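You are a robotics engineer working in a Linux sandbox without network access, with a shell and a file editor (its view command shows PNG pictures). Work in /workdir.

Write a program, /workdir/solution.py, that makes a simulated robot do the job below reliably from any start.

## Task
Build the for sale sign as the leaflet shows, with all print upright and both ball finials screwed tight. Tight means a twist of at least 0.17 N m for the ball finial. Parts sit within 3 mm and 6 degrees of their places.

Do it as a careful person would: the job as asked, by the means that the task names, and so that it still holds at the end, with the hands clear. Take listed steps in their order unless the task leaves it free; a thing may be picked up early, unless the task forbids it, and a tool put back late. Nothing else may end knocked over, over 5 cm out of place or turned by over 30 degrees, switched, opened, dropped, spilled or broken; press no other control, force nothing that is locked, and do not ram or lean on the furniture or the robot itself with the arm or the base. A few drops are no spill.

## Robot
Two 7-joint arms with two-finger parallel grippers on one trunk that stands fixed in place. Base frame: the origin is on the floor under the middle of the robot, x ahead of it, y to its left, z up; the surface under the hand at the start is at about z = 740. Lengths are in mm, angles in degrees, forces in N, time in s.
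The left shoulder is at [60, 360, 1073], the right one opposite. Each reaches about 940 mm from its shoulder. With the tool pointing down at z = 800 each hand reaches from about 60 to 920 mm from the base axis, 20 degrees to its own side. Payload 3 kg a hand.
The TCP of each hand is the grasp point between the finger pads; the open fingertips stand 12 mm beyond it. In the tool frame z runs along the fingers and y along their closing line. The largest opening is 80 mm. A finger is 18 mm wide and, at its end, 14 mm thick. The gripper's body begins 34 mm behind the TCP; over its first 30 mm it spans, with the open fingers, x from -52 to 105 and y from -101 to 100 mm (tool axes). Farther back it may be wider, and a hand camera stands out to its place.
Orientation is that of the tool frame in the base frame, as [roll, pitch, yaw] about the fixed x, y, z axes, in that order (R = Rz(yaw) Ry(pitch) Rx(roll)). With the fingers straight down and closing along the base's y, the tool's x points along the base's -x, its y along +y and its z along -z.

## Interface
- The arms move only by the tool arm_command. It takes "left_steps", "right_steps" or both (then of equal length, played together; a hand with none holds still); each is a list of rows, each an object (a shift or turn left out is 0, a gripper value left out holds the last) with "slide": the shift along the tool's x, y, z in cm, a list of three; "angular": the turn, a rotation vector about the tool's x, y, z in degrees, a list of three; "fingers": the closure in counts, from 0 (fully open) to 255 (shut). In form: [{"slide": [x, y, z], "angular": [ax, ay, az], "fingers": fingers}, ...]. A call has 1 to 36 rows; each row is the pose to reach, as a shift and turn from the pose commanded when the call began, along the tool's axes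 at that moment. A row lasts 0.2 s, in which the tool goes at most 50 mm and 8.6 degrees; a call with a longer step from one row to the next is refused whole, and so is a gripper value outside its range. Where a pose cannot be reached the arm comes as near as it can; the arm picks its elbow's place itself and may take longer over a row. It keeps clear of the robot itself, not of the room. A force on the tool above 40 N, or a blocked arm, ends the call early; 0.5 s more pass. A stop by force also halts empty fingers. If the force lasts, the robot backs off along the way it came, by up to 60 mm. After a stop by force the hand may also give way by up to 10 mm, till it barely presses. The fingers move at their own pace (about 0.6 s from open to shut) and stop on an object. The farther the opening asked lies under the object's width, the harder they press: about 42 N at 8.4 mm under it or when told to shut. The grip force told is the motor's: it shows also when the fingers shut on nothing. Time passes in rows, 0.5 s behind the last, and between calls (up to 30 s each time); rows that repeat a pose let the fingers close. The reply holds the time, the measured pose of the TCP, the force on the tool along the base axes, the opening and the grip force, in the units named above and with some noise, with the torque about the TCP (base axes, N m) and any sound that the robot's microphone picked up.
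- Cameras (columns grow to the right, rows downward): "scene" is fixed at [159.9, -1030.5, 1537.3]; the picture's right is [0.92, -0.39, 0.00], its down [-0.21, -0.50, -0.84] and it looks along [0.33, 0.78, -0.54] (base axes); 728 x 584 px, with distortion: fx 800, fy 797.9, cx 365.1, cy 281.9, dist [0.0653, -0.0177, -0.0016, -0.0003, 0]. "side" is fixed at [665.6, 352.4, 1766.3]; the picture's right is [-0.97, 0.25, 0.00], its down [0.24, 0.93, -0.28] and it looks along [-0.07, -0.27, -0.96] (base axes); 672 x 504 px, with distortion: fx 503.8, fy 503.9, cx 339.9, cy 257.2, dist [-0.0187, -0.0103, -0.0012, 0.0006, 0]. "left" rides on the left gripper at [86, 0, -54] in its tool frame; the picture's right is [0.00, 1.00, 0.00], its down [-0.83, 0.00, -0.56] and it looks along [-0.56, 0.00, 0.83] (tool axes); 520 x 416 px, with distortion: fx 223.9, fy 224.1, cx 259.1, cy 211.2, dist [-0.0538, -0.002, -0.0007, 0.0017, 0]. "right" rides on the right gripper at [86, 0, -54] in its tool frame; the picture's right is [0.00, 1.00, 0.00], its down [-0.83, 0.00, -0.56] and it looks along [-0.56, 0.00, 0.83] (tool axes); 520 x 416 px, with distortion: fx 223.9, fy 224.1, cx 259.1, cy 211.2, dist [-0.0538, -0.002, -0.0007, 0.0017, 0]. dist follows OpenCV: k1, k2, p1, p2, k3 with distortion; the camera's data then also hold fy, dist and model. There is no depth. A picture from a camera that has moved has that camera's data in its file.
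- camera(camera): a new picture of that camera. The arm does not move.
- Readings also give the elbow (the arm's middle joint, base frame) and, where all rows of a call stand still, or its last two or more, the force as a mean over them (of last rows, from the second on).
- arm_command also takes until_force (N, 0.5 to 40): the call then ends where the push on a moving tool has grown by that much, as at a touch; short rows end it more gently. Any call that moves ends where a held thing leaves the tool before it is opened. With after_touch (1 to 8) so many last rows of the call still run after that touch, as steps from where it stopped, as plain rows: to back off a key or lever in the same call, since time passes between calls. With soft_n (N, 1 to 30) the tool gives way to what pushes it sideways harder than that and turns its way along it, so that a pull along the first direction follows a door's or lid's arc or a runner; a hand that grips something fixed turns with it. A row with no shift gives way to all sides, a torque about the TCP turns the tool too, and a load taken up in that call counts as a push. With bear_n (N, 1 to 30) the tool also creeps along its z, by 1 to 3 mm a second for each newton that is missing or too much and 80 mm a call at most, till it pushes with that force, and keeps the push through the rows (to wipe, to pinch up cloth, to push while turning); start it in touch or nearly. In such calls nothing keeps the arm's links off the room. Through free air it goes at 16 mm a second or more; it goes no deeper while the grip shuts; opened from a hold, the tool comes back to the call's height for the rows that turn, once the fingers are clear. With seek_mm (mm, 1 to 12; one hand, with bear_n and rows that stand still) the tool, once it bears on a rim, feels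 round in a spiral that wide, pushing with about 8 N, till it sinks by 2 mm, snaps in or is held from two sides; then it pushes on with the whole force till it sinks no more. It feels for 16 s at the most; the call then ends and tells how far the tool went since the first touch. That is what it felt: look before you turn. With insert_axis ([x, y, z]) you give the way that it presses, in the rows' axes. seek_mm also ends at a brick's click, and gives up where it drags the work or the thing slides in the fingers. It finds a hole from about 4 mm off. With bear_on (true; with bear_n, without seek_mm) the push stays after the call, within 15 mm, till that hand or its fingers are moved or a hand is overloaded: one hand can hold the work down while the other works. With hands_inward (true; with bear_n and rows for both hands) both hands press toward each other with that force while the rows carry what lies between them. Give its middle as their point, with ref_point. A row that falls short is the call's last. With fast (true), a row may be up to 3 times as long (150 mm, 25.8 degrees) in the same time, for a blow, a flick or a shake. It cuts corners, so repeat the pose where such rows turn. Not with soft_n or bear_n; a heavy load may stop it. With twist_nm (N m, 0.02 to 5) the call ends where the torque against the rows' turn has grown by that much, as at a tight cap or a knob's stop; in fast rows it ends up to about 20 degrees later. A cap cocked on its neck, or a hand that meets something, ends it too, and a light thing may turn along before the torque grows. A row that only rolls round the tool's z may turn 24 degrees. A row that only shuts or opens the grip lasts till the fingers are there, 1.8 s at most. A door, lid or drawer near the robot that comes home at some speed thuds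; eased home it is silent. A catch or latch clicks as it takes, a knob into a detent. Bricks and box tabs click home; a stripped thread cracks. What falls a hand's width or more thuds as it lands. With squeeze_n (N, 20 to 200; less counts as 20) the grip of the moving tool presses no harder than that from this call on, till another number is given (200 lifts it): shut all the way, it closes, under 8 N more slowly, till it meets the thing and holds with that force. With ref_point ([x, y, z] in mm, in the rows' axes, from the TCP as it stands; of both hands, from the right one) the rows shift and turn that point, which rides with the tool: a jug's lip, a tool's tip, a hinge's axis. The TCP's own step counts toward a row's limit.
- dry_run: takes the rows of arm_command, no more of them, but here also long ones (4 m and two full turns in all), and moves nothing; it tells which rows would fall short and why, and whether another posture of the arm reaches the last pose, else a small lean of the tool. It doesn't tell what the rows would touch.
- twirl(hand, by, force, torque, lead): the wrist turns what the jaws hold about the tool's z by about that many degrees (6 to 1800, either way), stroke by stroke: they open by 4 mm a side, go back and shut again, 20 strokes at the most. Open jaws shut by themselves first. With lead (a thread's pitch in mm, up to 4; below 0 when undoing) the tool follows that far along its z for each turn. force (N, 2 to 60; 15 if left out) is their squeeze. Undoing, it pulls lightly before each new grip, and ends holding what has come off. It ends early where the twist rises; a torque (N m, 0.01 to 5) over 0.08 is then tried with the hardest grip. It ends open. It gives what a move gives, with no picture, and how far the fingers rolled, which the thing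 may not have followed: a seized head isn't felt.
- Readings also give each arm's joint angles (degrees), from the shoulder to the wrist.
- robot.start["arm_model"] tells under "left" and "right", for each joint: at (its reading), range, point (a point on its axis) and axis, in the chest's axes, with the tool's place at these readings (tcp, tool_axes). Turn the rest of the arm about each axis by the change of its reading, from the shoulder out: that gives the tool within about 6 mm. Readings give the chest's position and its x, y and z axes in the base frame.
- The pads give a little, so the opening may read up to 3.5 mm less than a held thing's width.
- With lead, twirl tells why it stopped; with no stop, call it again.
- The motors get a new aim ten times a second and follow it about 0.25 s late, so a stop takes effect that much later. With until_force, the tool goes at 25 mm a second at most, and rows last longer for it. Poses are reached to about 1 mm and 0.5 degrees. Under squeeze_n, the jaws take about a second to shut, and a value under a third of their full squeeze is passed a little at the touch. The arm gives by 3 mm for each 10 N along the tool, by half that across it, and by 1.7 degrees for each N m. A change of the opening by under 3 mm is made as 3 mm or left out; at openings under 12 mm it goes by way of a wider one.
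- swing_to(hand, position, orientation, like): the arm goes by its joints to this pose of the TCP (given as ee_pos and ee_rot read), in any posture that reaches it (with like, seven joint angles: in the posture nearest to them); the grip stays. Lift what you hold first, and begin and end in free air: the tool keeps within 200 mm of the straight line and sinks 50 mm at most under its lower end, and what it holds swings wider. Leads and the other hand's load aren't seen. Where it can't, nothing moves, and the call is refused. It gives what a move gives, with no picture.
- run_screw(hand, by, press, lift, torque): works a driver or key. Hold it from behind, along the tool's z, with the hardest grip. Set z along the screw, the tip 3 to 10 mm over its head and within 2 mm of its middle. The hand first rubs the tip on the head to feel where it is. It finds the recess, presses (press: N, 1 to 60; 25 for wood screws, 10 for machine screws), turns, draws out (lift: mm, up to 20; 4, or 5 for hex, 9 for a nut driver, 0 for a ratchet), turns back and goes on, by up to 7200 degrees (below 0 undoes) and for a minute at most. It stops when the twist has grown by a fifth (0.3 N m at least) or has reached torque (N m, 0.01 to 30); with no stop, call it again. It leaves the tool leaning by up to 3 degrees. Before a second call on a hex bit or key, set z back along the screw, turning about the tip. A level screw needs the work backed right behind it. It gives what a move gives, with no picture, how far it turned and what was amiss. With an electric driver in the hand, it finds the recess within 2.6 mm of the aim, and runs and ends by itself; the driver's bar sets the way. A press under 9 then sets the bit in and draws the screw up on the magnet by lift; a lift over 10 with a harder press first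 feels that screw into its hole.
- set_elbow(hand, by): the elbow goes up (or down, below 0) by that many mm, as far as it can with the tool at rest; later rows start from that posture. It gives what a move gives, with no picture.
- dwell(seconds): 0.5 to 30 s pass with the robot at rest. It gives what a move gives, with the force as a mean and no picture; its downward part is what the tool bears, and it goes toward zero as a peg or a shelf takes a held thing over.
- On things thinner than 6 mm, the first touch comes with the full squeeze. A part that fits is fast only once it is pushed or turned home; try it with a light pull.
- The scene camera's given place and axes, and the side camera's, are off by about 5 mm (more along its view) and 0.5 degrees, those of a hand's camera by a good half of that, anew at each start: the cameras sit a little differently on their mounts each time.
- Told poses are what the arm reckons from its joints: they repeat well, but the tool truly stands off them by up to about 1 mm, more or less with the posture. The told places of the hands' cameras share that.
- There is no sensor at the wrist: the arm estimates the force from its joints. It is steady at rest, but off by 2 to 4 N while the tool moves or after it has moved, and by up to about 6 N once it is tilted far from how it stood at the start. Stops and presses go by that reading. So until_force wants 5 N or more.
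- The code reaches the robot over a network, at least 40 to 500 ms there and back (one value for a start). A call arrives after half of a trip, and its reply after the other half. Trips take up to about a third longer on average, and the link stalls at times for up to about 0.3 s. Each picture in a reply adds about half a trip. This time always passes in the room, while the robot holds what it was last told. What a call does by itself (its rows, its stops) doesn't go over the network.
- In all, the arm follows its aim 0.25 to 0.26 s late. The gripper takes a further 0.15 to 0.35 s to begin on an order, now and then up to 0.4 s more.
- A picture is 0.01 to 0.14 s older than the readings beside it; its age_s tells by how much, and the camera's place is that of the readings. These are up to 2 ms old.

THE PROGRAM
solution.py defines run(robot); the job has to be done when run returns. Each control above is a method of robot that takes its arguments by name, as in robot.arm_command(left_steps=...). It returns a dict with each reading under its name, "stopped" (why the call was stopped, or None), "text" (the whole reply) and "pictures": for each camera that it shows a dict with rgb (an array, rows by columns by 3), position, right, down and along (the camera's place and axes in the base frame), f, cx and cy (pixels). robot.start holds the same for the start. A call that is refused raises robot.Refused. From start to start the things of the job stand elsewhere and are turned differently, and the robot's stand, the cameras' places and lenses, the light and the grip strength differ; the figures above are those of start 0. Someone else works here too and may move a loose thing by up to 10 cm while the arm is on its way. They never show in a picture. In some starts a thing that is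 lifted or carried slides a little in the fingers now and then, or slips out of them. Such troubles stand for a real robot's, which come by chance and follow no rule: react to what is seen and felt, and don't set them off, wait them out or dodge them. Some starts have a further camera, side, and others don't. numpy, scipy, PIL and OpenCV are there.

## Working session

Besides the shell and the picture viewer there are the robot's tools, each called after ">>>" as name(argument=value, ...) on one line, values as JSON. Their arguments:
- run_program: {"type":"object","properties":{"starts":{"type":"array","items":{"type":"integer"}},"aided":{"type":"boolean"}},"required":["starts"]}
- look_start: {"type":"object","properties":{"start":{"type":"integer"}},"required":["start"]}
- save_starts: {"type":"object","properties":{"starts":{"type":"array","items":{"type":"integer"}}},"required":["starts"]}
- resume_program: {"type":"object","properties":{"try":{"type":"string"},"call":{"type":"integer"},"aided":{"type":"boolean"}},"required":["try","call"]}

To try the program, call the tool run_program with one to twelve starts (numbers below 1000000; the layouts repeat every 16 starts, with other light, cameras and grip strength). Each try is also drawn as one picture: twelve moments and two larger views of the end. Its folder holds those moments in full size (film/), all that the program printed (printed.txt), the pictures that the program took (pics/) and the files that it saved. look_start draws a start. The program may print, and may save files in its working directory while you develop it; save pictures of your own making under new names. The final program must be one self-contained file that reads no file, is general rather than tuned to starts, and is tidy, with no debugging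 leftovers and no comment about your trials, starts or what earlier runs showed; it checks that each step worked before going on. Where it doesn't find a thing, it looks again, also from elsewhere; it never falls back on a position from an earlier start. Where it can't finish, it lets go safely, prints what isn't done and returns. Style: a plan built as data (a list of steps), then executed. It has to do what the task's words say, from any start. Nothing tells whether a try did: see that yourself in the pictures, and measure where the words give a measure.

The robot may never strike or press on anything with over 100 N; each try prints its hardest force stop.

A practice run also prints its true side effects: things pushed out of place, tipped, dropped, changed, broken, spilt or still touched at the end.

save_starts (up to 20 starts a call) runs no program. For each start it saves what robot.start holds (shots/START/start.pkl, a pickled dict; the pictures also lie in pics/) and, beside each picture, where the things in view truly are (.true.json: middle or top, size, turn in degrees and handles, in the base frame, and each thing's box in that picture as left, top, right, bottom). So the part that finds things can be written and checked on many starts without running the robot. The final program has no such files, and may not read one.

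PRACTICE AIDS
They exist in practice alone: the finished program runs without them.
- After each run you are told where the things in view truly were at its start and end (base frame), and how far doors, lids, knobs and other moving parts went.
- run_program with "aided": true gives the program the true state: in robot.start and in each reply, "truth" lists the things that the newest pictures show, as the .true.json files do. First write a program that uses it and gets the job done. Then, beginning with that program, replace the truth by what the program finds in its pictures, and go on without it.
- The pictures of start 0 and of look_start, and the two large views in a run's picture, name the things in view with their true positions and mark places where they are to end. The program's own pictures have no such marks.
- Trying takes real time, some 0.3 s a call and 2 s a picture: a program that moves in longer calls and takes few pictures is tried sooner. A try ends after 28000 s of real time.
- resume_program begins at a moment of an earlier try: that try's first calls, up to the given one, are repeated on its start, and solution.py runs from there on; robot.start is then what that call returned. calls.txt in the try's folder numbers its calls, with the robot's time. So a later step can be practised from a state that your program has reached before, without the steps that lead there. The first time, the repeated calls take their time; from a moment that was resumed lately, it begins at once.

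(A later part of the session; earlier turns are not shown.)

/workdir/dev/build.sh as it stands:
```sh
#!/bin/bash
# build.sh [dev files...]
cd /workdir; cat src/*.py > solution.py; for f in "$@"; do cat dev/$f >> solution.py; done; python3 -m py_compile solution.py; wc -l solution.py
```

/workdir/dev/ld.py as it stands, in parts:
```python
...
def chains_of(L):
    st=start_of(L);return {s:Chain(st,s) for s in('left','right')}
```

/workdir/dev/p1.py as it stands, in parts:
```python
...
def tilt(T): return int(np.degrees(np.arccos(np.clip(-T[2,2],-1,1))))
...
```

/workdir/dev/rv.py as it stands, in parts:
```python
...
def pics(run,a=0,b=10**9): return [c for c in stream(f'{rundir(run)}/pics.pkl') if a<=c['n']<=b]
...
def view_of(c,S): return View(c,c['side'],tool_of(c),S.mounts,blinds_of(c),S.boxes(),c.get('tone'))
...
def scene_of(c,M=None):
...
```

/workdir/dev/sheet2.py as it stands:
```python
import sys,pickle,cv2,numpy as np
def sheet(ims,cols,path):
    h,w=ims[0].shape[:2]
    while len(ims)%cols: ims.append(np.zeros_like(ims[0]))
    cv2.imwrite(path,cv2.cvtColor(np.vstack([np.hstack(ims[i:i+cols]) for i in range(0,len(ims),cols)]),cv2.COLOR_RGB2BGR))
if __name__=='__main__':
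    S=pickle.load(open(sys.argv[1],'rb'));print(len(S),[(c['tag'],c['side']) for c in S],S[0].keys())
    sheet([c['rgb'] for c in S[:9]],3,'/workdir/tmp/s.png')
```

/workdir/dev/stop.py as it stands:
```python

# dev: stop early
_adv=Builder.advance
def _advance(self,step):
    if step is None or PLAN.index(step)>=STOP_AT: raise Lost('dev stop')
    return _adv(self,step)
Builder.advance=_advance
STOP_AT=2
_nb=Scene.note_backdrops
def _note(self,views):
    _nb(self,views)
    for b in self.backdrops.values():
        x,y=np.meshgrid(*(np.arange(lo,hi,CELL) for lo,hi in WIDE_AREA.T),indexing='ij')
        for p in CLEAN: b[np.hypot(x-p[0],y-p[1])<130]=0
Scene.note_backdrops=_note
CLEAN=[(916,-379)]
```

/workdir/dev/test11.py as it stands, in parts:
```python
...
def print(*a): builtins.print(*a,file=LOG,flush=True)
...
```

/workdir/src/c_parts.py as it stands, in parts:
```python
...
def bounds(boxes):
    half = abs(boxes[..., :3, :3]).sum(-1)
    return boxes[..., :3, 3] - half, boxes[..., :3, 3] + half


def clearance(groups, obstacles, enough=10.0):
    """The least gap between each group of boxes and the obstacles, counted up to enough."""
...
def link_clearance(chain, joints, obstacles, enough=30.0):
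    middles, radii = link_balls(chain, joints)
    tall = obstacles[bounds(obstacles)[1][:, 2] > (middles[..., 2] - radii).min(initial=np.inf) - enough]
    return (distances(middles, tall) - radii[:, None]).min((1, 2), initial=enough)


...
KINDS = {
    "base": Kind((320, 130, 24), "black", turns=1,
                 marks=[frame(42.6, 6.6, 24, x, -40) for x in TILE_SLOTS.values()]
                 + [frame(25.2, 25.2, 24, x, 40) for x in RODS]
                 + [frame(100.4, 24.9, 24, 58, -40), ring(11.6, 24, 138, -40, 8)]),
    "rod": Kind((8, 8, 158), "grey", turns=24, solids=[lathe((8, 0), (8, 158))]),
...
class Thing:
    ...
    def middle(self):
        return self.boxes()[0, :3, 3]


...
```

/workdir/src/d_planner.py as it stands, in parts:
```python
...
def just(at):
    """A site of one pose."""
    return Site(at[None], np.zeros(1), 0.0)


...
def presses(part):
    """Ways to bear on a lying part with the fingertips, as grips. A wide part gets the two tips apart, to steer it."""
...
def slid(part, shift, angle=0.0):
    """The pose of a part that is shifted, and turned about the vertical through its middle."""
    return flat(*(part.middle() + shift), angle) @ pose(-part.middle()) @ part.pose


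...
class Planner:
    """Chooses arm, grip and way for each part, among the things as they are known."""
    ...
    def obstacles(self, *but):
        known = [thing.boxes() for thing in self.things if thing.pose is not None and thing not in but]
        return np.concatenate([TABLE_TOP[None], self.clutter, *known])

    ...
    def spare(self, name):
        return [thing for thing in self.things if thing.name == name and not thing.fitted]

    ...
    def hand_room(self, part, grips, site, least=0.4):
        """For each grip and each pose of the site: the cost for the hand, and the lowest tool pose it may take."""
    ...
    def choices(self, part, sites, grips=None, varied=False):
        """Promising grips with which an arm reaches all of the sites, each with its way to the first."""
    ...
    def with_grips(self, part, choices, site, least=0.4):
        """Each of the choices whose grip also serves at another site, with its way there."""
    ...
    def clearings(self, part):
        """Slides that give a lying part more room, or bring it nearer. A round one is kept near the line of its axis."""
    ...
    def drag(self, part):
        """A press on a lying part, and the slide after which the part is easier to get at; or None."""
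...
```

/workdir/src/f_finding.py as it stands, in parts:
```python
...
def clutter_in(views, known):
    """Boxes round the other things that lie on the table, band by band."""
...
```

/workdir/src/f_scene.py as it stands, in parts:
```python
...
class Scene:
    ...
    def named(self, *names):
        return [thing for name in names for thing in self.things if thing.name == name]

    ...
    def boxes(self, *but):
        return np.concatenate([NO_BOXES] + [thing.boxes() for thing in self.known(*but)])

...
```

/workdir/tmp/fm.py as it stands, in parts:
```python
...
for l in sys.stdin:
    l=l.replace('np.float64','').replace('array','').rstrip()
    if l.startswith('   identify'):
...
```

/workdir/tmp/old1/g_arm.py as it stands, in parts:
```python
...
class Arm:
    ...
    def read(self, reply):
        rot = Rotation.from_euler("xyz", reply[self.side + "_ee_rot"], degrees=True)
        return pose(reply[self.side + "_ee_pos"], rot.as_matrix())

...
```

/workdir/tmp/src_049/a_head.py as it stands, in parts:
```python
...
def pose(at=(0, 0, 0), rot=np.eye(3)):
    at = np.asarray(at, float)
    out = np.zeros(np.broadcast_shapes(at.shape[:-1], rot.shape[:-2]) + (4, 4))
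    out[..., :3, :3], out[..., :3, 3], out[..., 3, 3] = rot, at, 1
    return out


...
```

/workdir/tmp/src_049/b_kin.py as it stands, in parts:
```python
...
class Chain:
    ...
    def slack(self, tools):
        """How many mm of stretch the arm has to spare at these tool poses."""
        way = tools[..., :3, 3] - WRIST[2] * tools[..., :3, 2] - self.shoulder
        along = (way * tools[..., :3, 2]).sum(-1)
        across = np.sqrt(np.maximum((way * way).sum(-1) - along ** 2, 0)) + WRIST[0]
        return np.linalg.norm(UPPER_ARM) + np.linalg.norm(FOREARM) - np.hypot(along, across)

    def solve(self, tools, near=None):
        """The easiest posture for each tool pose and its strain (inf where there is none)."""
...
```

```bash
cd /workdir; sed -n 147,372p src/d_planner.py
```

```text
def sides_of(base):
    """The four sides of the base, each as a frame on the table with its x into the base, and its length."""
    for angle in range(0, 360, 90):
        depth, length, _ = abs(turn("z", angle)) @ base.kind.size
        yield base.pose @ flat(0, 0, 0, angle) @ pose((-depth / 2, 0, 0)), length


def tipping(board, wall):
    """Tool poses along which the shut fingertips push a flat board against a wall, and tip it up on its long edge there."""
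    local = carry(inv(wall) @ board.boxes()[0], CORNERS)
    angle, radius = np.radians(np.linspace(0, 90, 25)), board.kind.size[2] - 3
    x = np.r_[local[:, 0].min() - 8, -radius * np.cos(angle) - 4.5 * np.sin(angle)]
    z = np.r_[0, (radius - 0.5) * np.sin(angle)]
    return wall @ pose(np.c_[x - 14, np.full(len(x), local[:, 1].mean()), z + 12.6])


def other_side(side):
    return "left" if side == "right" else "right"


def room_between(giver, takers):
    """The gap between a hand on a part and each of the hands that might come for it, also while they part."""
    grips, widths = np.array([taker.grip for taker in takers]), np.array([taker.width for taker in takers])
    gaps = np.where(grips[:, :3, 2] @ giver.grip[:3, 2] < 0.4, 12.0, 0.0)
    for coming, going in ((0, 0), (25, 0), (0, 25), (55, 0), (0, 55)):
        live = np.nonzero(gaps > 2)[0]
        hands = (grips[live] @ pose((0, 0, -coming)))[:, None] @ hand_boxes(widths[live] + 14)
        held = giver.grip @ pose((0, 0, -going)) @ hand_boxes(giver.width + 14)
        gaps[live] = np.minimum(gaps[live], clearance(hands, held, 12.0))
    return gaps


def crowding(gaps):
    return np.where(gaps > 2, (12 - gaps) ** 2 / 20, np.inf)


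class Planner:
    """Chooses arm, grip and way for each part, among the things as they are known."""

    def __init__(self, chains, things, clutter=NO_BOXES, shunned=()):
        self.chains, self.things, self.clutter = chains, things, clutter
        self.shunned = list(shunned)        # tool poses at which something has failed
        self.base = next(thing for thing in things if thing.name == "base")

    def obstacles(self, *but):
        known = [thing.boxes() for thing in self.things if thing.pose is not None and thing not in but]
        return np.concatenate([TABLE_TOP[None], self.clutter, *known])

    def sign(self):
        return [thing for thing in self.things if thing.fitted]

    def sky(self):
        """A height above all the work."""
        tops = [bounds(thing.boxes())[1][0, 2] for thing in self.sign() if thing.pose is not None]
        return 12 + max(tops, default=TABLE)

    def seat(self, step):
        return site_at(KINDS[step.part], self.base.pose @ pose(step.seat), step.slide)

    def spare(self, name):
        return [thing for thing in self.things if thing.name == name and not thing.fitted]

    # ---- one hand at one site

    def hand_room(self, part, grips, site, least=0.4):
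        """For each grip and each pose of the site: the cost for the hand, and the lowest tool pose it may take."""
        tools = site.poses @ grips.tools[:, None]
        cost = np.full(tools.shape[:2], np.inf)
        g, s = np.nonzero((abs(tools[..., 2, 1]) < (0.14 if part.kind.round else 1)) & (tools[..., 2, 2] < -0.42))
        obstacles = self.obstacles(part)
        for lift in np.linspace(0, site.slide, 9 if site.slide else 1):
            raised = moved(tools[g, s], (0, 0, lift))
            gap = clearance(raised[:, None] @ hand_boxes(grips.width[g] + FINGER_ROOM), obstacles, 5.0)
            free = gap > (least if lift == site.slide else 0.4)
            tilt = np.degrees(np.arccos(-raised[free, 2, 2].clip(-1, 1)))
            slid = 12 * (lift / site.slide) ** 2 if site.slide else 0
            cost[g[free], s[free]] = site.costs[s[free]] + (tilt / 35) ** 2 + (5 - gap[free]) ** 2 / 6 + slid
            tools[g[free], s[free]] = raised[free]
            g, s = g[~free], s[~free]
        return cost + 10 * sum(alike(tools, failed) for failed in self.shunned), tools

    def stretch(self, side, tools):
        slack = self.chains[side].slack(tools)
        return np.where(slack > 3, np.maximum(0, 30 - slack) ** 2 / 100, np.inf)

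    def perches(self, side, hovers):
        """Poses high above the hover poses, drawn in as far as the arm's reach needs."""
        chain = self.chains[side]
        perches = hovers.copy()
        perches[:, 2, 3] = np.maximum(TRANSIT, hovers[:, 2, 3] + 50)
        inward = unit((chain.shoulder - perches[:, :3, 3]) * (1, 1, 0))
        perches[:, :3, 3] += inward * np.clip(25 - chain.slack(perches), 0, 70)[:, None]
        return perches

    def arm_room(self, side, tools, ways, obstacles):
        """The strain of an arm that comes to the tool poses by ways (from near to far), and its posture at the farthest."""
        chain = self.chains[side]
        joints, strain = chain.solve(tools)
        gap = link_clearance(chain, joints, obstacles)
        strain += np.where(gap > 6, (30 - gap) ** 2 / 50, np.inf)
        for farther in ways:
            ok = np.isfinite(strain)
            there, more = chain.solve(farther[ok], joints[ok])
            more[(strides(there, joints[ok]) > 50) | (link_clearance(chain, there, obstacles) < 6)] = np.inf
            joints[ok], strain[ok] = there, np.maximum(strain[ok], more)
        return strain, joints

    def from_above(self, side, tools, hovers, obstacles):
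        """The strain of an arm that comes down from its perch over the hover to the tool pose, with perch and posture."""
        perches = self.perches(side, hovers)
        strain, joints = self.arm_room(side, tools, (hovers, perches), obstacles)
        return strain, perches, joints

    def reaches(self, side, part, grips, site, cost, tools):
        """The best way for one arm to the site with each grip (None where it has none)."""
        cost = cost + self.stretch(side, tools)
        g, s = np.nonzero(np.isfinite(cost))
        low = tools[g, s]
        held = low @ inv(grips.tools[g])
        foot = bounds(np.concatenate([held[:, None] @ part.kind.boxes, low[:, None] @ hand_boxes(0)], 1))[0][..., 2].min(1)
        hovers = pose(np.outer(np.maximum(self.sky() - foot, 20), UP)) @ low
        strain, perches, joints = self.from_above(side, low, hovers, self.obstacles(part))
        total = cost[g, s] + strain
        best = [None] * len(cost)
        for i in np.argsort(-total):
            if np.isfinite(total[i]):
                best[g[i]] = Reach(total[i], site.poses[s[i]], low[i], hovers[i], perches[i], joints[i])
        return best

    def choices(self, part, sites, grips=None, varied=False):
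        """Promising grips with which an arm reaches all of the sites, each with its way to the first."""
        grips = grips or grips_of(part.kind)
        worn = sum(np.any([alike(grips.tools, twin) for twin in part.kind.turns @ used], 0) for used in part.grips)
        grips = grips._replace(cost=grips.cost + np.maximum(worn - 1, 0) * 4)
        rooms = [self.hand_room(part, grips, site) for site in sites]
        found = []
        for side in self.chains:
            guess = grips.cost + sum((cost + self.stretch(side, tools)).min(1) for cost, tools in rooms)
            index = shortlist(27 * grips.bearing + grips.zone, guess, 1) if varied else shortlist(grips.bearing, guess, 3)
            ways = [self.reaches(side, part, some(grips, index), site, cost[index], tools[index])
                    for site, (cost, tools) in zip(sites, rooms)]
            found += [Choice(grips.cost[i] + sum(way.cost for way in row), side, grips.tools[i], grips.width[i], row[0])
                      for i, row in zip(index, zip(*ways)) if all(row)]
        return found

    def with_grips(self, part, choices, site, least=0.4):
        """Each of the choices whose grip also serves at another site, with its way there."""
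        for side in self.chains:
            own = [choice for choice in choices if choice.side == side]
            if own:
                grips = grips_in(own)
                ways = self.reaches(side, part, grips, site, *self.hand_room(part, grips, site, least))
                yield from ((choice, way) for choice, way in zip(own, ways) if way)

    def ease(self, part):
        """The cost of the easiest way to take a part."""
        return min((choice.reach.cost for choice in self.choices(part, [site_of(part)])), default=np.inf)

    # ---- getting at parts that cannot be picked as they lie

    def supposing(self, thing, at):
        """The table as it would be with a thing, and all that it holds, at another pose; and that thing on it."""
        things = [copy.copy(other) for other in self.things]
        twin = things[self.things.index(thing)]
        for other in things:
            other.holder = twin if other.holder is thing else other.holder
        shift_along(things, twin, at)
        return Planner(self.chains, things, self.clutter, self.shunned), twin

    def pulls(self, part, choices):
        """Those of some wide grips on a lying round part that can slide it nearer, each with its shift."""
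        for choice, length in itertools.product(choices, (50, 25)):
            shift = length * unit((self.chains[choice.side].shoulder - part.middle()) * (1, 1, 0)) + UP
            load = moved(np.concatenate([choice.reach.tool @ hand_boxes(choice.width + FINGER_ROOM), part.boxes()]), shift)
            if clearance(load[None], self.obstacles(part)[1:])[0] > 3:
                yield choice._replace(cost=choice.cost + 100 / length), shift

    def fetch(self, part):
        """The best of the pulls on a part; or None."""
        grips, site = askew(part)
        return min(self.pulls(part, self.choices(part, [site], grips)), key=lambda way: way[0].cost, default=None)

    def tow(self, part):
        """For a part that is kept out of reach: a wide grip beside it, and the shift by which it tows the holder; or None."""
        holder, found = part.holder, []
        kept = [thing for thing in self.things if thing.holder is holder and thing.pose is not None]
        inward = min(((chain.shoulder - part.middle()) * (1, 1, 0) for chain in self.chains.values()), key=np.linalg.norm)
        shifts = [shift for shift in 42 * turn("z", np.array([0, -30, 30, -60, 60])) @ unit(inward)
                  if clearance(moved(holder.boxes(), shift)[None], self.obstacles(holder, *kept)[1:])[0] > 3]
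        for handle in kept if shifts else []:
            later, _ = self.supposing(holder, moved(holder.pose, shifts[0]))
            twin, grips = later.things[self.things.index(handle)], grips_of(handle.kind)
            grips = some(grips, grips.width < 25)
            starts = self.choices(handle, [just(handle.pose)], grips._replace(width=grips.width + 12))
            lever = np.linalg.norm(np.cross(handle.middle() - holder.middle(), unit(shifts[0]))[2])
            found += [choice._replace(cost=choice.cost + way.cost + lever / 10 + (choice.reach.tool[2, 3] - TABLE) / 10)
                      for choice, way in later.with_grips(twin, starts, just(twin.pose))]
        return (cheapest(found), shifts[0]) if found else None

    def tip_up(self, board, wall):
        """The choice with which a hand tips a flat board up against a wall; or None."""
        path = tipping(board, wall)[[0, 1, 7, 13, 19, 25], :3, 3]
        tools = pose(path[0], wall[:3, :3] @ pointing(np.array([90, -90])))
        grips = Grips(inv(board.pose) @ tools, np.full(2, -FINGER_ROOM), np.zeros(2), np.arange(2), np.zeros(2))
        return cheapest(self.choices(board, [just(moved(board.pose, at - path[0])) for at in path], grips))

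    def wall_by(self, board):
        """The side of the base along which a board lies flat, with the choice that tips it up there; or None."""
        for wall, length in sides_of(self.base) if too_wide(board.kind) else ():
            local = carry(inv(wall) @ board.boxes()[0], CORNERS)
            (_, y, _), (x, _, z) = local.mean(0), local.max(0)
            square = np.ptp(local[:, 0]) < board.kind.size[2] + 18
            if square and -28 < x < 2 and abs(y) < length / 2 - 40 and z < 7 and (choice := self.tip_up(board, wall)):
                return wall, choice
        return None

    def berths(self, board):
        """Slides that take a flat board to a side of the base where it can be tipped up, or just short of that."""
        flats = [turn("z", yaw) @ turn("x", np.copysign(90, board.pose[2, 1])) for yaw in (-90, 90)]
        for (wall, length), y, rot in itertools.product(sides_of(self.base), (0, -50, 50, -100, 100), flats):
            spot = carry(wall, (-board.kind.size[2] / 2 - 12, y, 0))
            later, twin = self.supposing(board, board.kind.resting(wall[:3, :3] @ rot, *spot[:2]))
            angle, shift = wrapped(yaw_of(twin.pose) - yaw_of(board.pose)), twin.middle() - board.middle()
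            if abs(y) < length / 2 - 55 and abs(angle) < 100 and (choice := later.tip_up(twin, wall)):
                yield Slide(choice.cost + abs(angle) / 15 - 60, shift, angle)
                if np.linalg.norm(shift) > 60 or abs(angle) > 12:
```

```bash
cd /workdir; cat dev/ld.py; cat src/b_kin.py; cat dev/dp.py
```

```text
import os;os.environ.setdefault('OMP_NUM_THREADS','1')
import sys,pickle,glob,time;sys.path.insert(0,'/workdir/dev')
for f in sorted(glob.glob('/workdir/src/*.py')): exec(compile(open(f).read(),f,'exec'))
from truth import TRUTH
np.set_printoptions(suppress=True,precision=1,linewidth=200)
VERB=[0]
def log(*a):
    if VERB[0]: print(*a,flush=True)
def compare(*a): pass
NAMES={'sign base':'base','phone strip':'strip','for sale panel':'panel','open house plate':'plate','green feature tile':'green tile','teal feature tile':'teal tile','orange feature tile':'orange tile','grooved post':'post','top rail':'rail','card holder':'holder','business card pack':'pack','desk pen':'pen','ball finial':'finial'}
def true_scene(T,S=None):
    S=S or Scene({})
    for t in T:
        if t['name'] not in NAMES: continue
        n=NAMES[t['name']];k=KINDS[n];x,y,z=t['centre'];th=next(m for m in S.named(n) if m.pose is None)
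        if n=='finial' and t['tilt']>45: th.pose=k.resting(turn('z',t['yaw'])@turn('y',90),x,y)
        elif n=='pen': th.pose=flat(x,y,t['foot_top_z'][0]+31,t['yaw'])
        else: th.pose=flat(x,y,TABLE if n in('base','rail','holder','pack') and t['foot_top_z'][0]<742 else t['foot_top_z'][0],t['yaw'])
    g=lambda n:[t for t in S.named(n) if t.pose is not None]
    if g('strip') and g('panel'):
        a,b=g('strip')[0].pose[:3,3],g('panel')[0].pose[:3,3];S.named('rack')[0].pose=flat(*(a-(b-a)/2)[:2],TABLE,yaw_of(g('strip')[0].pose))
    if g('pen') and g('post'): S.named('stand')[0].pose=flat(*g('pen')[0].pose[:2,3],TABLE,yaw_of(g('post')[0].pose))
    for rod,x in zip(S.named('rod'),RODS): rod.pose=S.base.pose@pose((x,40,16))
    return S
def start_of(L): return pickle.load(open(f'/workdir/shots/{L}/start.pkl','rb'))
def chains_of(L):
    st=start_of(L);return {s:Chain(st,s) for s in('left','right')}
# ---------------------------------------------------------------- kinematics

UPPER_ARM = np.array([82.5, 0.0, 316.0])
FOREARM = np.array([-82.5, 0.0, 384.0])
WRIST = np.array([-88.0, 0.0, 207.1])
STRAIGHT_ELBOW = 26.76


def strides(a, b):
    """How far apart postures are. While the upper arm stands upright, its first and third joint count only together."""
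    change = a - b
    upright = np.clip(1 - np.minimum(abs(a[:, 1]), abs(b[:, 1])) / 25, 0, 1)
    change[:, [0, 2]] -= np.outer(upright * (change[:, 0] - change[:, 2]) / 2, (1, -1))
    return abs(change).max(1)


class Chain:
    """Forward and closed-form inverse kinematics of one arm, in its joint readings."""

    def __init__(self, start, side):
        model = start["arm_model"][side]
        self.shoulder = np.array(start["chest position"]) + model["point"][0]
        way = np.sign(model["axis"][0][2])
        self.sign = np.array([way, 1, way, 1, way, 1, way])
        self.low, self.high = np.array(model["range"], float).T

    def frames(self, joints):
        """Poses of the elbow, the forearm's end, the wrist and the tool."""
        q = np.moveaxis(np.asarray(joints) * self.sign, -1, 0)
        upper = turn("z", q[0]) @ turn("y", q[1]) @ turn("z", q[2])
        lower = upper @ turn("y", q[3])
        fore = lower @ turn("z", q[4])
        wrist = fore @ turn("y", q[5])
        elbow_at = self.shoulder + upper @ UPPER_ARM
        wrist_at = elbow_at + lower @ FOREARM
        tool = pose(wrist_at + wrist @ WRIST, wrist @ turn("z", q[6]))
        return pose(elbow_at, lower), pose(wrist_at, fore), pose(wrist_at, wrist), tool

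    def slack(self, tools):
        """How many mm of stretch the arm has to spare at these tool poses."""
        way = tools[..., :3, 3] - WRIST[2] * tools[..., :3, 2] - self.shoulder
        along = (way * tools[..., :3, 2]).sum(-1)
        across = np.sqrt(np.maximum((way * way).sum(-1) - along ** 2, 0)) + WRIST[0]
        return np.linalg.norm(UPPER_ARM) + np.linalg.norm(FOREARM) - np.hypot(along, across)

    def solve(self, tools, near=None):
        """The easiest posture for each tool pose and its strain (inf where there is none)."""
        rolls = np.arange(self.low[6] + 4, self.high[6] - 3, 3.0)
        back = turn("z", -rolls * self.sign[6])
        offset = np.einsum("nij,kj->nki", tools[:, :3, :3], back @ WRIST)
        way = tools[:, None, :3, 3] - offset - self.shoulder
        a, b = np.linalg.norm(UPPER_ARM), np.linalg.norm(FOREARM)
        bend = ((way * way).sum(-1) - a * a - b * b) / (2 * a * b)
        n, k = np.nonzero(abs(bend) < 1)
        q4 = STRAIGHT_ELBOW + np.degrees(np.arccos(bend[n, k]))
        wrist = tools[n, :3, :3] @ back[k]
        seen = np.einsum("nji,nj->ni", wrist, way[n, k])
        span = turn("y", -q4) @ UPPER_ARM + FOREARM
        ok = abs(seen[:, 1]) < abs(span[:, 0])
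        n, k, q4, wrist, seen, span = (np.concatenate([v[ok]] * 2) for v in (n, k, q4, wrist, seen, span))
        q5 = np.degrees(np.arcsin(-seen[:, 1] / span[:, 0]))
        q5[len(n) // 2:] = wrapped(180 - q5[len(n) // 2:])
        q6 = np.arctan2(span[:, 0] * np.cos(np.radians(q5)), span[:, 2]) - np.arctan2(seen[:, 0], seen[:, 2])
        q6 = wrapped(np.degrees(q6) - 70) + 70
        upper = wrist @ turn("y", -q6) @ turn("z", -q5) @ turn("y", -q4)
        lean = np.where(upper[:, 0, 2] < 0, -1.0, 1.0)
        q1 = np.degrees(np.arctan2(lean * upper[:, 1, 2], lean * upper[:, 0, 2]))
        q2 = lean * np.degrees(np.arccos(np.clip(upper[:, 2, 2], -1, 1)))
        q3 = np.degrees(np.arctan2(lean * upper[:, 2, 1], -lean * upper[:, 2, 0]))
        q = np.stack([q1, q2, q3, q4, q5, q6, rolls[k] * self.sign[6]], -1) * self.sign
        room = np.minimum(q - self.low, self.high - q)
        swivel = np.degrees(np.arcsin(np.clip(upper[:, 2, 1], -1, 1)))
        strain = (swivel / 35) ** 2 + (q3 / 90) ** 2 + (q5 / 110) ** 2 + (np.maximum(0, 28 - room) ** 2).sum(1) / 150
        strain += (np.maximum(0, 50 - q4) / 12) ** 2
        strain[room.min(1) < 4] = np.inf
        rank = strain if near is None else strain * 0.2 + (((q - near[n]) / 15) ** 2).sum(1)
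        order = np.argsort(-rank)
        joints, strains = np.zeros((len(tools), 7)), np.full(len(tools), np.inf)
        joints[n[order]], strains[n[order]] = q[order], strain[order]
        return joints, strains


# dp.py SEED0 SEED1 [name]: random drop poses; is there a route, or a way to one?
exec(open('/workdir/dev/ld.py').read())
def load(L,k):
    S=Scene({});snap=pickle.load(open(f'/workdir/tmp/snap_{L}.pkl','rb'))[k]
    for t,(name,p,fitted,steps,h) in zip(S.things,snap): t.pose,t.fitted,t.steps,t.holder=p,fitted,tuple(PLAN[i] for i in steps),h and S.things[h]
    return S,Planner(chains_of(L),S.things)
def rest_on(P,part,rot,x,y,rng):
    "drop at x,y: try the table, a top, or a lean"
    k=part.kind;O=P.obstacles(part)
    at=k.resting(rot,x,y)
    if clearance((at@k.boxes)[None],O[1:])[0]>0: return at,'table'
    under=O[1:][(bounds(O[1:])[1][:,2]<TABLE+30)&(distances(np.array([x,y,TABLE+5]),O[1:])==0)]
    if len(under):
        at=k.resting(rot,x,y,bounds(under)[1][:,2].max()+.01)
        return (at,'top') if clearance((at@k.boxes)[None],O[1:])[0]>=0 else (None,'')
    if k.size.max()<45: return None,''
    best=None
    for a in range(5,50,3):
        for d in range(0,360,10):
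            r=spun(a*np.array([np.cos(np.radians(d)),np.sin(np.radians(d)),0]))@rot;at=k.resting(r,x,y)
            if clearance((at@k.boxes)[None],O[1:])[0]>0: return at,'lean'
    return None,''
def sample(seed,name=None):
    rng=np.random.default_rng(seed);L=seed%16
    ks=[k for k,s in enumerate(PLAN) if isinstance(s,Fit) and (not name or name in s.part)];k=rng.choice(ks);S,P=load(L,k);step=PLAN[k]
    part=P.spare(step.part)[0];home=part.middle();seat=carry(S.base.pose,step.seat);part.holder=None
    while True:
        u=rng.random();c=home if u<.4 else seat if u<.8 else home+(seat-home)*rng.random()
        x,y=c[:2]+rng.normal(0,rng.choice([35,70,130 if part.kind.round else 70]),2)
        if x<330 or abs(y)>480: continue
        sz=part.kind.size;rots=[turn('y',90)] if part.kind.round else [r for r in BOX_TURNS if abs(r[2])@sz<sz.min()+13]
        at,how=rest_on(P,part,turn('z',rng.random()*360)@rots[rng.integers(len(rots))],x,y,rng)
        if at is not None: part.pose=at;return S,P,part,step,how
def play(seed,name=None):
    S,P,part,step,how=sample(seed,name);t0=time.time();out=[f'{seed} {part.name} {how} {carry(inv(S.base.pose),part.middle()).round().astype(int)} x{part.middle()[0]:.0f}']
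    for _ in range(7):
        r=P.route(part,P.seat(step))
        if r: out.append(f'OK{r.cost:.0f}');break
        if w:=P.fetch(part): part.pose=moved(part.pose,w[1]*(1,1,0));out.append('fetch')
        elif w:=P.wall_by(part):
            wall=w[0];path=tipping(part,wall);part.pose=part.kind.resting(spun(90*wall[:3,1])@part.pose[:3,:3],*(path[-1,:2,3]+14*wall[:2,0]));out.append(f'tip{w[1].cost:.0f}')
        elif w:=P.drag(part):
            out.append(f'drag{w[0].cost:.0f}/{np.linalg.norm(w[1].shift):.0f}');P.shunned.append(w[0].reach.tool);at=slid(part,w[1].shift,w[1].angle);r=part.kind.resting(levelled(part.kind,at)[:3,:3],*(at@part.kind.centre)[:2,3]);part.pose=r if clearance((r@part.kind.boxes)[None],P.obstacles(part)[1:])[0]>0 else at
        else: out.append('STUCK');break
    else: out.append('ENDLESS')
    print(*out,f'{time.time()-t0:.0f}s',flush=True)
if __name__=='__main__':
    for seed in range(int(sys.argv[1]),int(sys.argv[2])): play(seed,(sys.argv[3:]+[None])[0])
```

```bash
cd /workdir; cat > tmp/d8.py <<'EOF'
exec(open('/workdir/dev/rv.py').read())
c=pics('052_start136',520,600)[-1];S=scene_of(c);P=Planner(chains_of(8),S.things)
part=P.spare('post')[0]
if part.pose is None: part.pose=[p for c in pics('052_start136',400,600) for t,(n,p,*_) in zip(S.things,c['belief']) if t is part and p is not None][-1]
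part.holder=None
print(part.middle(),part.pose[:3,2],S.named('stand')[0].middle())
G=presses(part);cost,tools=P.hand_room(part,G,just(part.pose));sl=P.chains['right'].slack(tools)[:,0];tilt=np.degrees(np.arccos(-tools[:,0,2,2])).round()
for t in np.unique(tilt):
    m=tilt==t;ok=m&np.isfinite(cost[:,0]);print(t,m.sum(),ok.sum(),sl[m].max().round(),sl[ok].max(initial=-999).round())
ch=P.choices(part,[just(part.pose)],G);print(len(ch),[round(c.cost) for c in ch])
i=np.nonzero(np.isfinite(cost[:,0])&(sl>3))[0];j,st=P.chains['right'].solve(tools[i,0]);print(np.c_[tilt[i],sl[i],st,link_clearance(P.chains['right'],j,P.obstacles(part))][:20])
print(P.drag(part))
EOF
python3 tmp/d8.py
```

```text
Traceback (most recent call last):
  File "/workdir/tmp/d8.py", line 4, in <module>
    if part.pose is None: part.pose=[p for c in pics('052_start136',400,600) for t,(n,p,*_) in zip(S.things,c['belief']) if t is part and p is not None][-1]
                                    ~~~~~~~~~~~~~~~~~~~~~~~~~~~~~~~~~~~~~~~~~~~~~~~~~~~~~~~~~~~~~~~~~~~~~~~~~~~~~~~~~~~~~~~~~~~~~~~~~~~~~~~~~~~~~~~~~~~~^^^^
IndexError: list index out of range
```

```bash
cd /workdir; grep -v "^  #\|anchor\|lookout\|follow\|gauge\|print" runs/052_start136/log.txt | sed 's/np.float64//g; s/array//g' | cut -c1-200 | sed -n 5,26p
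```

```text
   sighted [0.  5.4] -0.3 s 0.11 0.12 bar 0.09
TROUBLE the post is not where it was
   traces post [(([ 917.4, -378.6,  756. ]), 0.77), (([ 919.5, -378.5,  754.3]), 0.75), (([ 322.1, -619. ,  755.7]), 0.14), (([ 343.8, -571.4,  797.4]), 0.09), (([ 813.8, -200.4,  810.5]), -0.02)]
   identify post 0.86 [((0.86), (0.81)), ((0.86), (0.82)), ((0.82), (0.66)), ((0.82), (0.67))]
   traces pen [(([ 815.1, -261.5,  819.8]), 0.24), (([ 815.2, -260.4,  819.7]), 0.21)]
   identify pen 0.85 [((0.79), (1.01)), ((0.77), (0.51)), ((0.77), (0.51)), ((0.79), (1.0)), ((0.68), (0.64)), ((0.61), (0.81)), ((0.6), (0.81)), ((0.68), (0.63))]
AWKWARD ['pack']
TAKE post right 1 w 24.0 [  0.   0. 132.] z [ 0. -0. -1.] tilt 0
   sighted [0.  0.1] 0.0 s 0.96 0.95 bar 0.67
MOVE ('seat', 0, 0, None)
   poke [0. 0.] 0.0 foot [-0.6 -0.1  0.6] 0.7
   poke [0. 0.] 0.0 foot [ -0.1   0.4 -79.7] -79.5
   sink left 0.1 height 0.0
   seated post [ 0.2  0.  -0. ] 0.4 s 0.87 0.99 near 0.91 0.91
TROUBLE no arm has a way to bring the post
   traces post [(([ 917.6, -378.8,  754.3]), 0.74), (([ 917.3, -379. ,  754.1]), 0.72), (([ 917.1, -378.9,  754.3]), 0.73), (([1057. ,  243.1,  804.4]), 0.02), (([ 363.4, -588.8,  810.1]), -0.02)]
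   identify post 0.87 [((0.85), (0.79)), ((0.84), (0.79)), ((0.82), (0.73)), ((0.82), (0.73))]
AWKWARD ['pack']
TROUBLE no arm has a way to bring the post
   traces post [(([ 918.9, -378.8,  754.2]), 0.73), (([ 918.8, -378.8,  754. ]), 0.75), (([ 918.9, -378.8,  753.8]), 0.74), (([316. ,  -9.7, 829.3]), 0.18), (([ 226.4, -596.3,  774.3]), 0.03)]
   identify post 0.85 [((0.85), (0.78)), ((0.77), (0.6)), ((0.82), (0.71)), ((0.82), (0.71))]
AWKWARD ['pack']
```

```bash
cd /workdir; sed -i "s/^if part.pose is None: .*/part.pose=part.kind.resting(turn('z',107+90)@turn('x',90),917,-379)/" tmp/d8.py; python3 tmp/d8.py
```

```text
[ 917. -379.  752.] [-0.3  1.   0. ] [ 816.5 -261.1  754. ]
0.0 216 144 -39.0 -50.0
20.0 432 276 16.0 4.0
40.0 432 174 52.0 40.0
55.0 216 0 57.0 -999.0
28 [4, 5, 6, 9, 9, 13, 11, 3, 4, 5, 2, 3, 4, 2, 4, 5, 7, 7, 12, 9, 11, 5, 5, 8, 11, 4, 4, 5]
[[40.  33.   2.3 30. ]
 [40.  24.5  1.4 30. ]
 [40.   8.4  1.4 30. ]
 [40.  35.8  0.  30. ]
 [40.  33.   0.1 30. ]
 [40.  24.5  0.2 30. ]
 [40.   8.4  1.  30. ]
 [40.  35.8  0.  30. ]
 [40.  19.2  4.7 30. ]
 [40.   9.5  3.  30. ]
 [40.  19.2  0.3 30. ]
 [40.   9.5  0.9 30. ]
 [40.   6.1  1.6 30. ]
 [40.  17.6  0.3 30. ]
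 [40.  28.4  2.6 30. ]
 [40.  20.   1.7 30. ]
 [40.   3.9  2.9 30. ]
 [40.  28.4  0.2 30. ]
 [40.  20.   0.3 30. ]
 [40.   3.9  2.2 30. ]]
(Choice(cost=np.float64(3.8960181374189418), side='right', grip=array([[ 0.7,  0.3, -0.6,  0.8],
       [-0.6, -0. , -0.8, 27. ],
       [-0.2,  1. ,  0.2, 66.3],
       [ 0. ,  0. ,  0. ,  1. ]]), width=np.float64(-5.0), reach=Reach(cost=np.float64(1.8251641137329815), part=array([[  -1. ,    0. ,   -0.3,  936.4],
       [  -0.3,   -0. ,    1. , -442.6],
       [   0. ,    1. ,    0. ,  752. ],
       [   0. ,    0. ,    0. ,    1. ]]), tool=array([[  -0.6,   -0.5,    0.5,  916.3],
       [  -0.4,    0.8,    0.3, -379.4],
       [  -0.6,   -0. ,   -0.8,  779. ],
       [   0. ,    0. ,    0. ,    1. ]]), hover=array([[  -0.6,   -0.5,    0.5,  916.3],
       [  -0.4,    0.8,    0.3, -379.4],
       [  -0.6,   -0. ,   -0.8,  965. ],
       [   0. ,    0. ,    0. ,    1. ]]), perch=array([[  -0.6,   -0.5,    0.5,  916.3],
       [  -0.4,    0.8,    0.3, -379.4],
       [  -0.6,   -0. ,   -0.8, 1100. ],
       [   0. ,    0. ,    0. ,    1. ]]), joints=array([  0.1,  45.2,  -7.9,  58.9,  38.6,  48.1, -55. ]))), Slide(cost=np.float64(-35.88791902437263), shift=array([-176.8, -176.8,    0. ]), angle=0.0))
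```

```bash
cd /workdir; cat > tmp/d8.py <<'EOF'
exec(open('/workdir/dev/rv.py').read())
A=pics('052_start136',0,600);first=next(c for c in A if c['belief'][-1][1] is not None);S0=scene_of(first)
cl=clutter_in([view_of(c,S0) for c in A if c['n']<first['n']],S0.boxes());print(np.hstack(bounds(cl)))
c=[c for c in A if all(b[1] is not None for b in c['belief'])][-1];S=scene_of(c);P=Planner(chains_of(8),S.things,cl)
part=P.spare('post')[0];print(c['n'],part.middle(),part.pose[:3,:3],[(t.name,t.middle()) for t in S.named('pack','pen','stand')])
part.holder=None
G=presses(part);ch=P.choices(part,[just(part.pose)],G);print(len(G.cost),len(ch),[round(c.cost) for c in ch])
w=P.drag(part);print(w and w[1])
EOF
python3 tmp/d8.py
```

```text
[[ 552. -473.  740.  566. -411.  785.]
 [ 561. -584.  740.  626. -402.  785.]
 [ 621. -584.  740.  686. -402.  785.]
 [ 681. -587.  740.  746. -402.  785.]
 [ 741. -584.  740.  806. -402.  785.]
 [ 801. -584.  740.  866. -402.  785.]
 [ 861. -584.  740.  914. -402.  785.]]
159 [731.1 -42.  822.5] [[-0.3  1.   0. ]
 [-1.  -0.3  0. ]
 [ 0.   0.   1. ]] [('pack', array([ 914.8, -307.3,  765.5])), ('pen', array([ 815.6, -261. ,  822.5])), ('stand', array([ 816. , -261.1,  754. ]))]
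1296 0 []
None
```

```bash
cd /workdir; sed -i "s/^part=P.spare('post')\[0\];/part=max(S.named('post'),key=lambda t:t.middle()[0]);/" tmp/d8.py; cat >> tmp/d8.py <<'EOF'
VERB[0]=1
obstacles=P.obstacles(part)[1:];bearable=clearance(obstacles[:, None], part.boxes(), 2.0) - 1.5
n=0
for slide in sorted(P.clearings(part), key=lambda slide: slide.cost + np.linalg.norm(slide.shift) / 40):
    path = [slid(part, share * slide.shift * (1, 1, 0), share * slide.angle) for share in np.linspace(0, 1, 21)[1:]]
    free = (clearance(obstacles[:, None], np.concatenate([at @ part.kind.boxes for at in path]), 2.0) > bearable).all()
    if free:
        k=[len(list(P.with_grips(part,ch,just(at)))) for at in (path[-1],path[0],path[4],path[9],path[14])];print(round(slide.cost),slide.shift,k);n+=1
        if n>8: break
EOF
python3 tmp/d8.py | tail -16
```

```text
 [ 801. -584.  740.  866. -402.  785.]
 [ 861. -584.  740.  914. -402.  785.]]
159 [ 916.5 -378.5  752. ] [[-0.3  0.   1. ]
 [ 1.  -0.   0.3]
 [ 0.   1.  -0. ]] [('pack', array([ 914.8, -307.3,  765.5])), ('pen', array([ 815.6, -261. ,  822.5])), ('stand', array([ 816. , -261.1,  754. ]))]
1296 0 []
None
-4 [14.1 14.1  0. ] [0, 0, 0, 0, 0]
-4 [-17.3  10.    0. ] [0, 0, 0, 0, 0]
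-4 [-40.   0.   0.] [0, 0, 0, 0, 0]
-3 [10.  17.3  0. ] [0, 0, 0, 0, 0]
-3 [-20.   0.   0.] [0, 0, 0, 0, 0]
-2 [-19.3   5.2   0. ] [0, 0, 0, 0, 0]
-2 [34.6 20.   0. ] [0, 0, 0, 0, 0]
-3 [96.6 25.9  0. ] [0, 0, 0, 0, 0]
-1 [ 5.2 19.3  0. ] [0, 0, 0, 0, 0]
```

View /workdir/runs/052_start136/film.png

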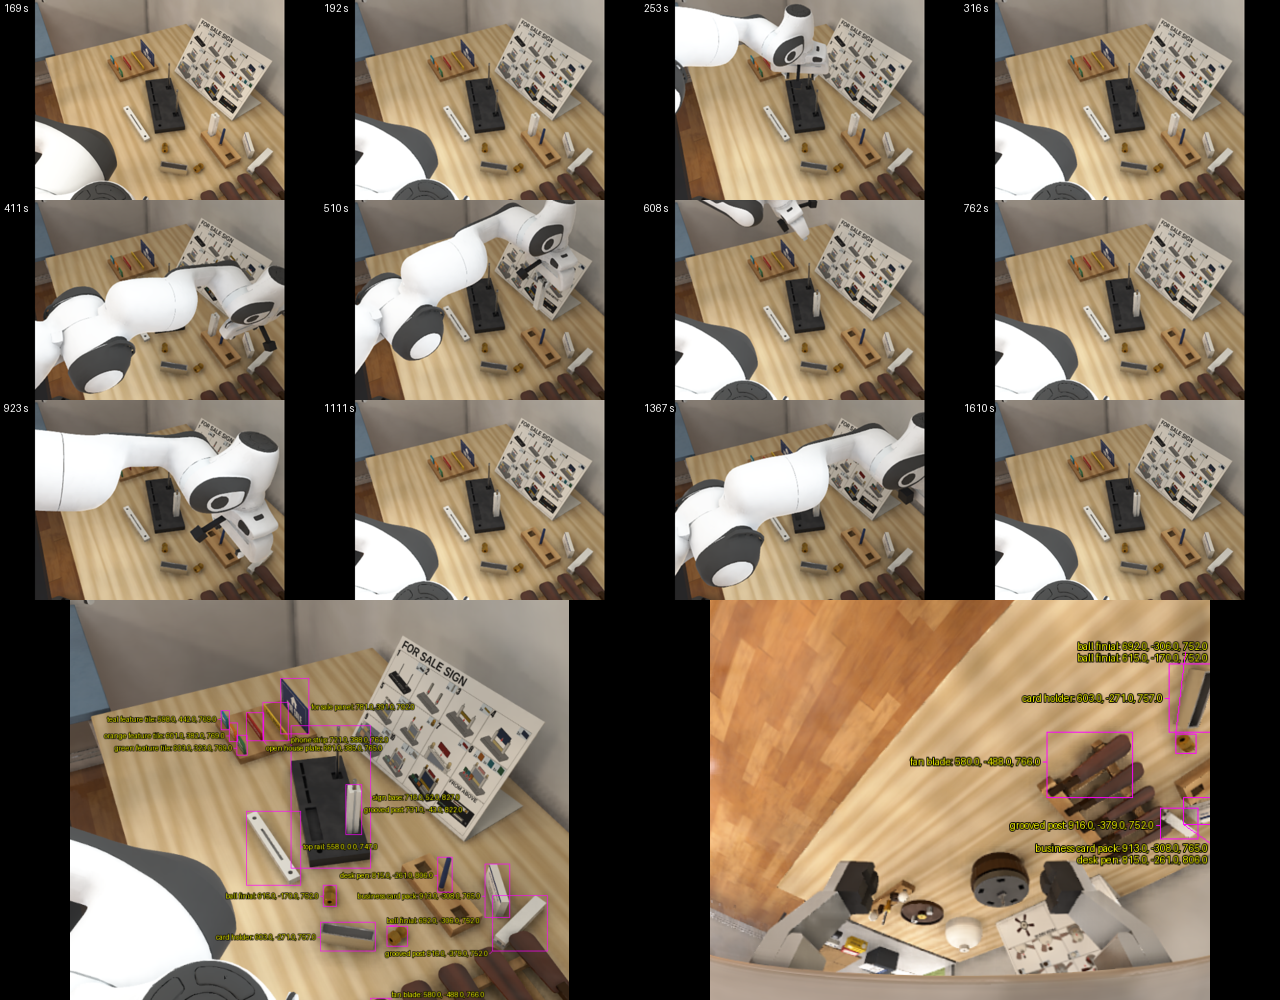

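```bash
cd /workdir; cat > dev/cfg.py <<'EOF'

STOP_AT=4;CLEAN=[]
DROP={n:0 for n in KINDS};DROP['panel']=1
EOF
dev/build.sh hook.py inject.py stop.py cfg.py
```

```text
2892 solution.py
```

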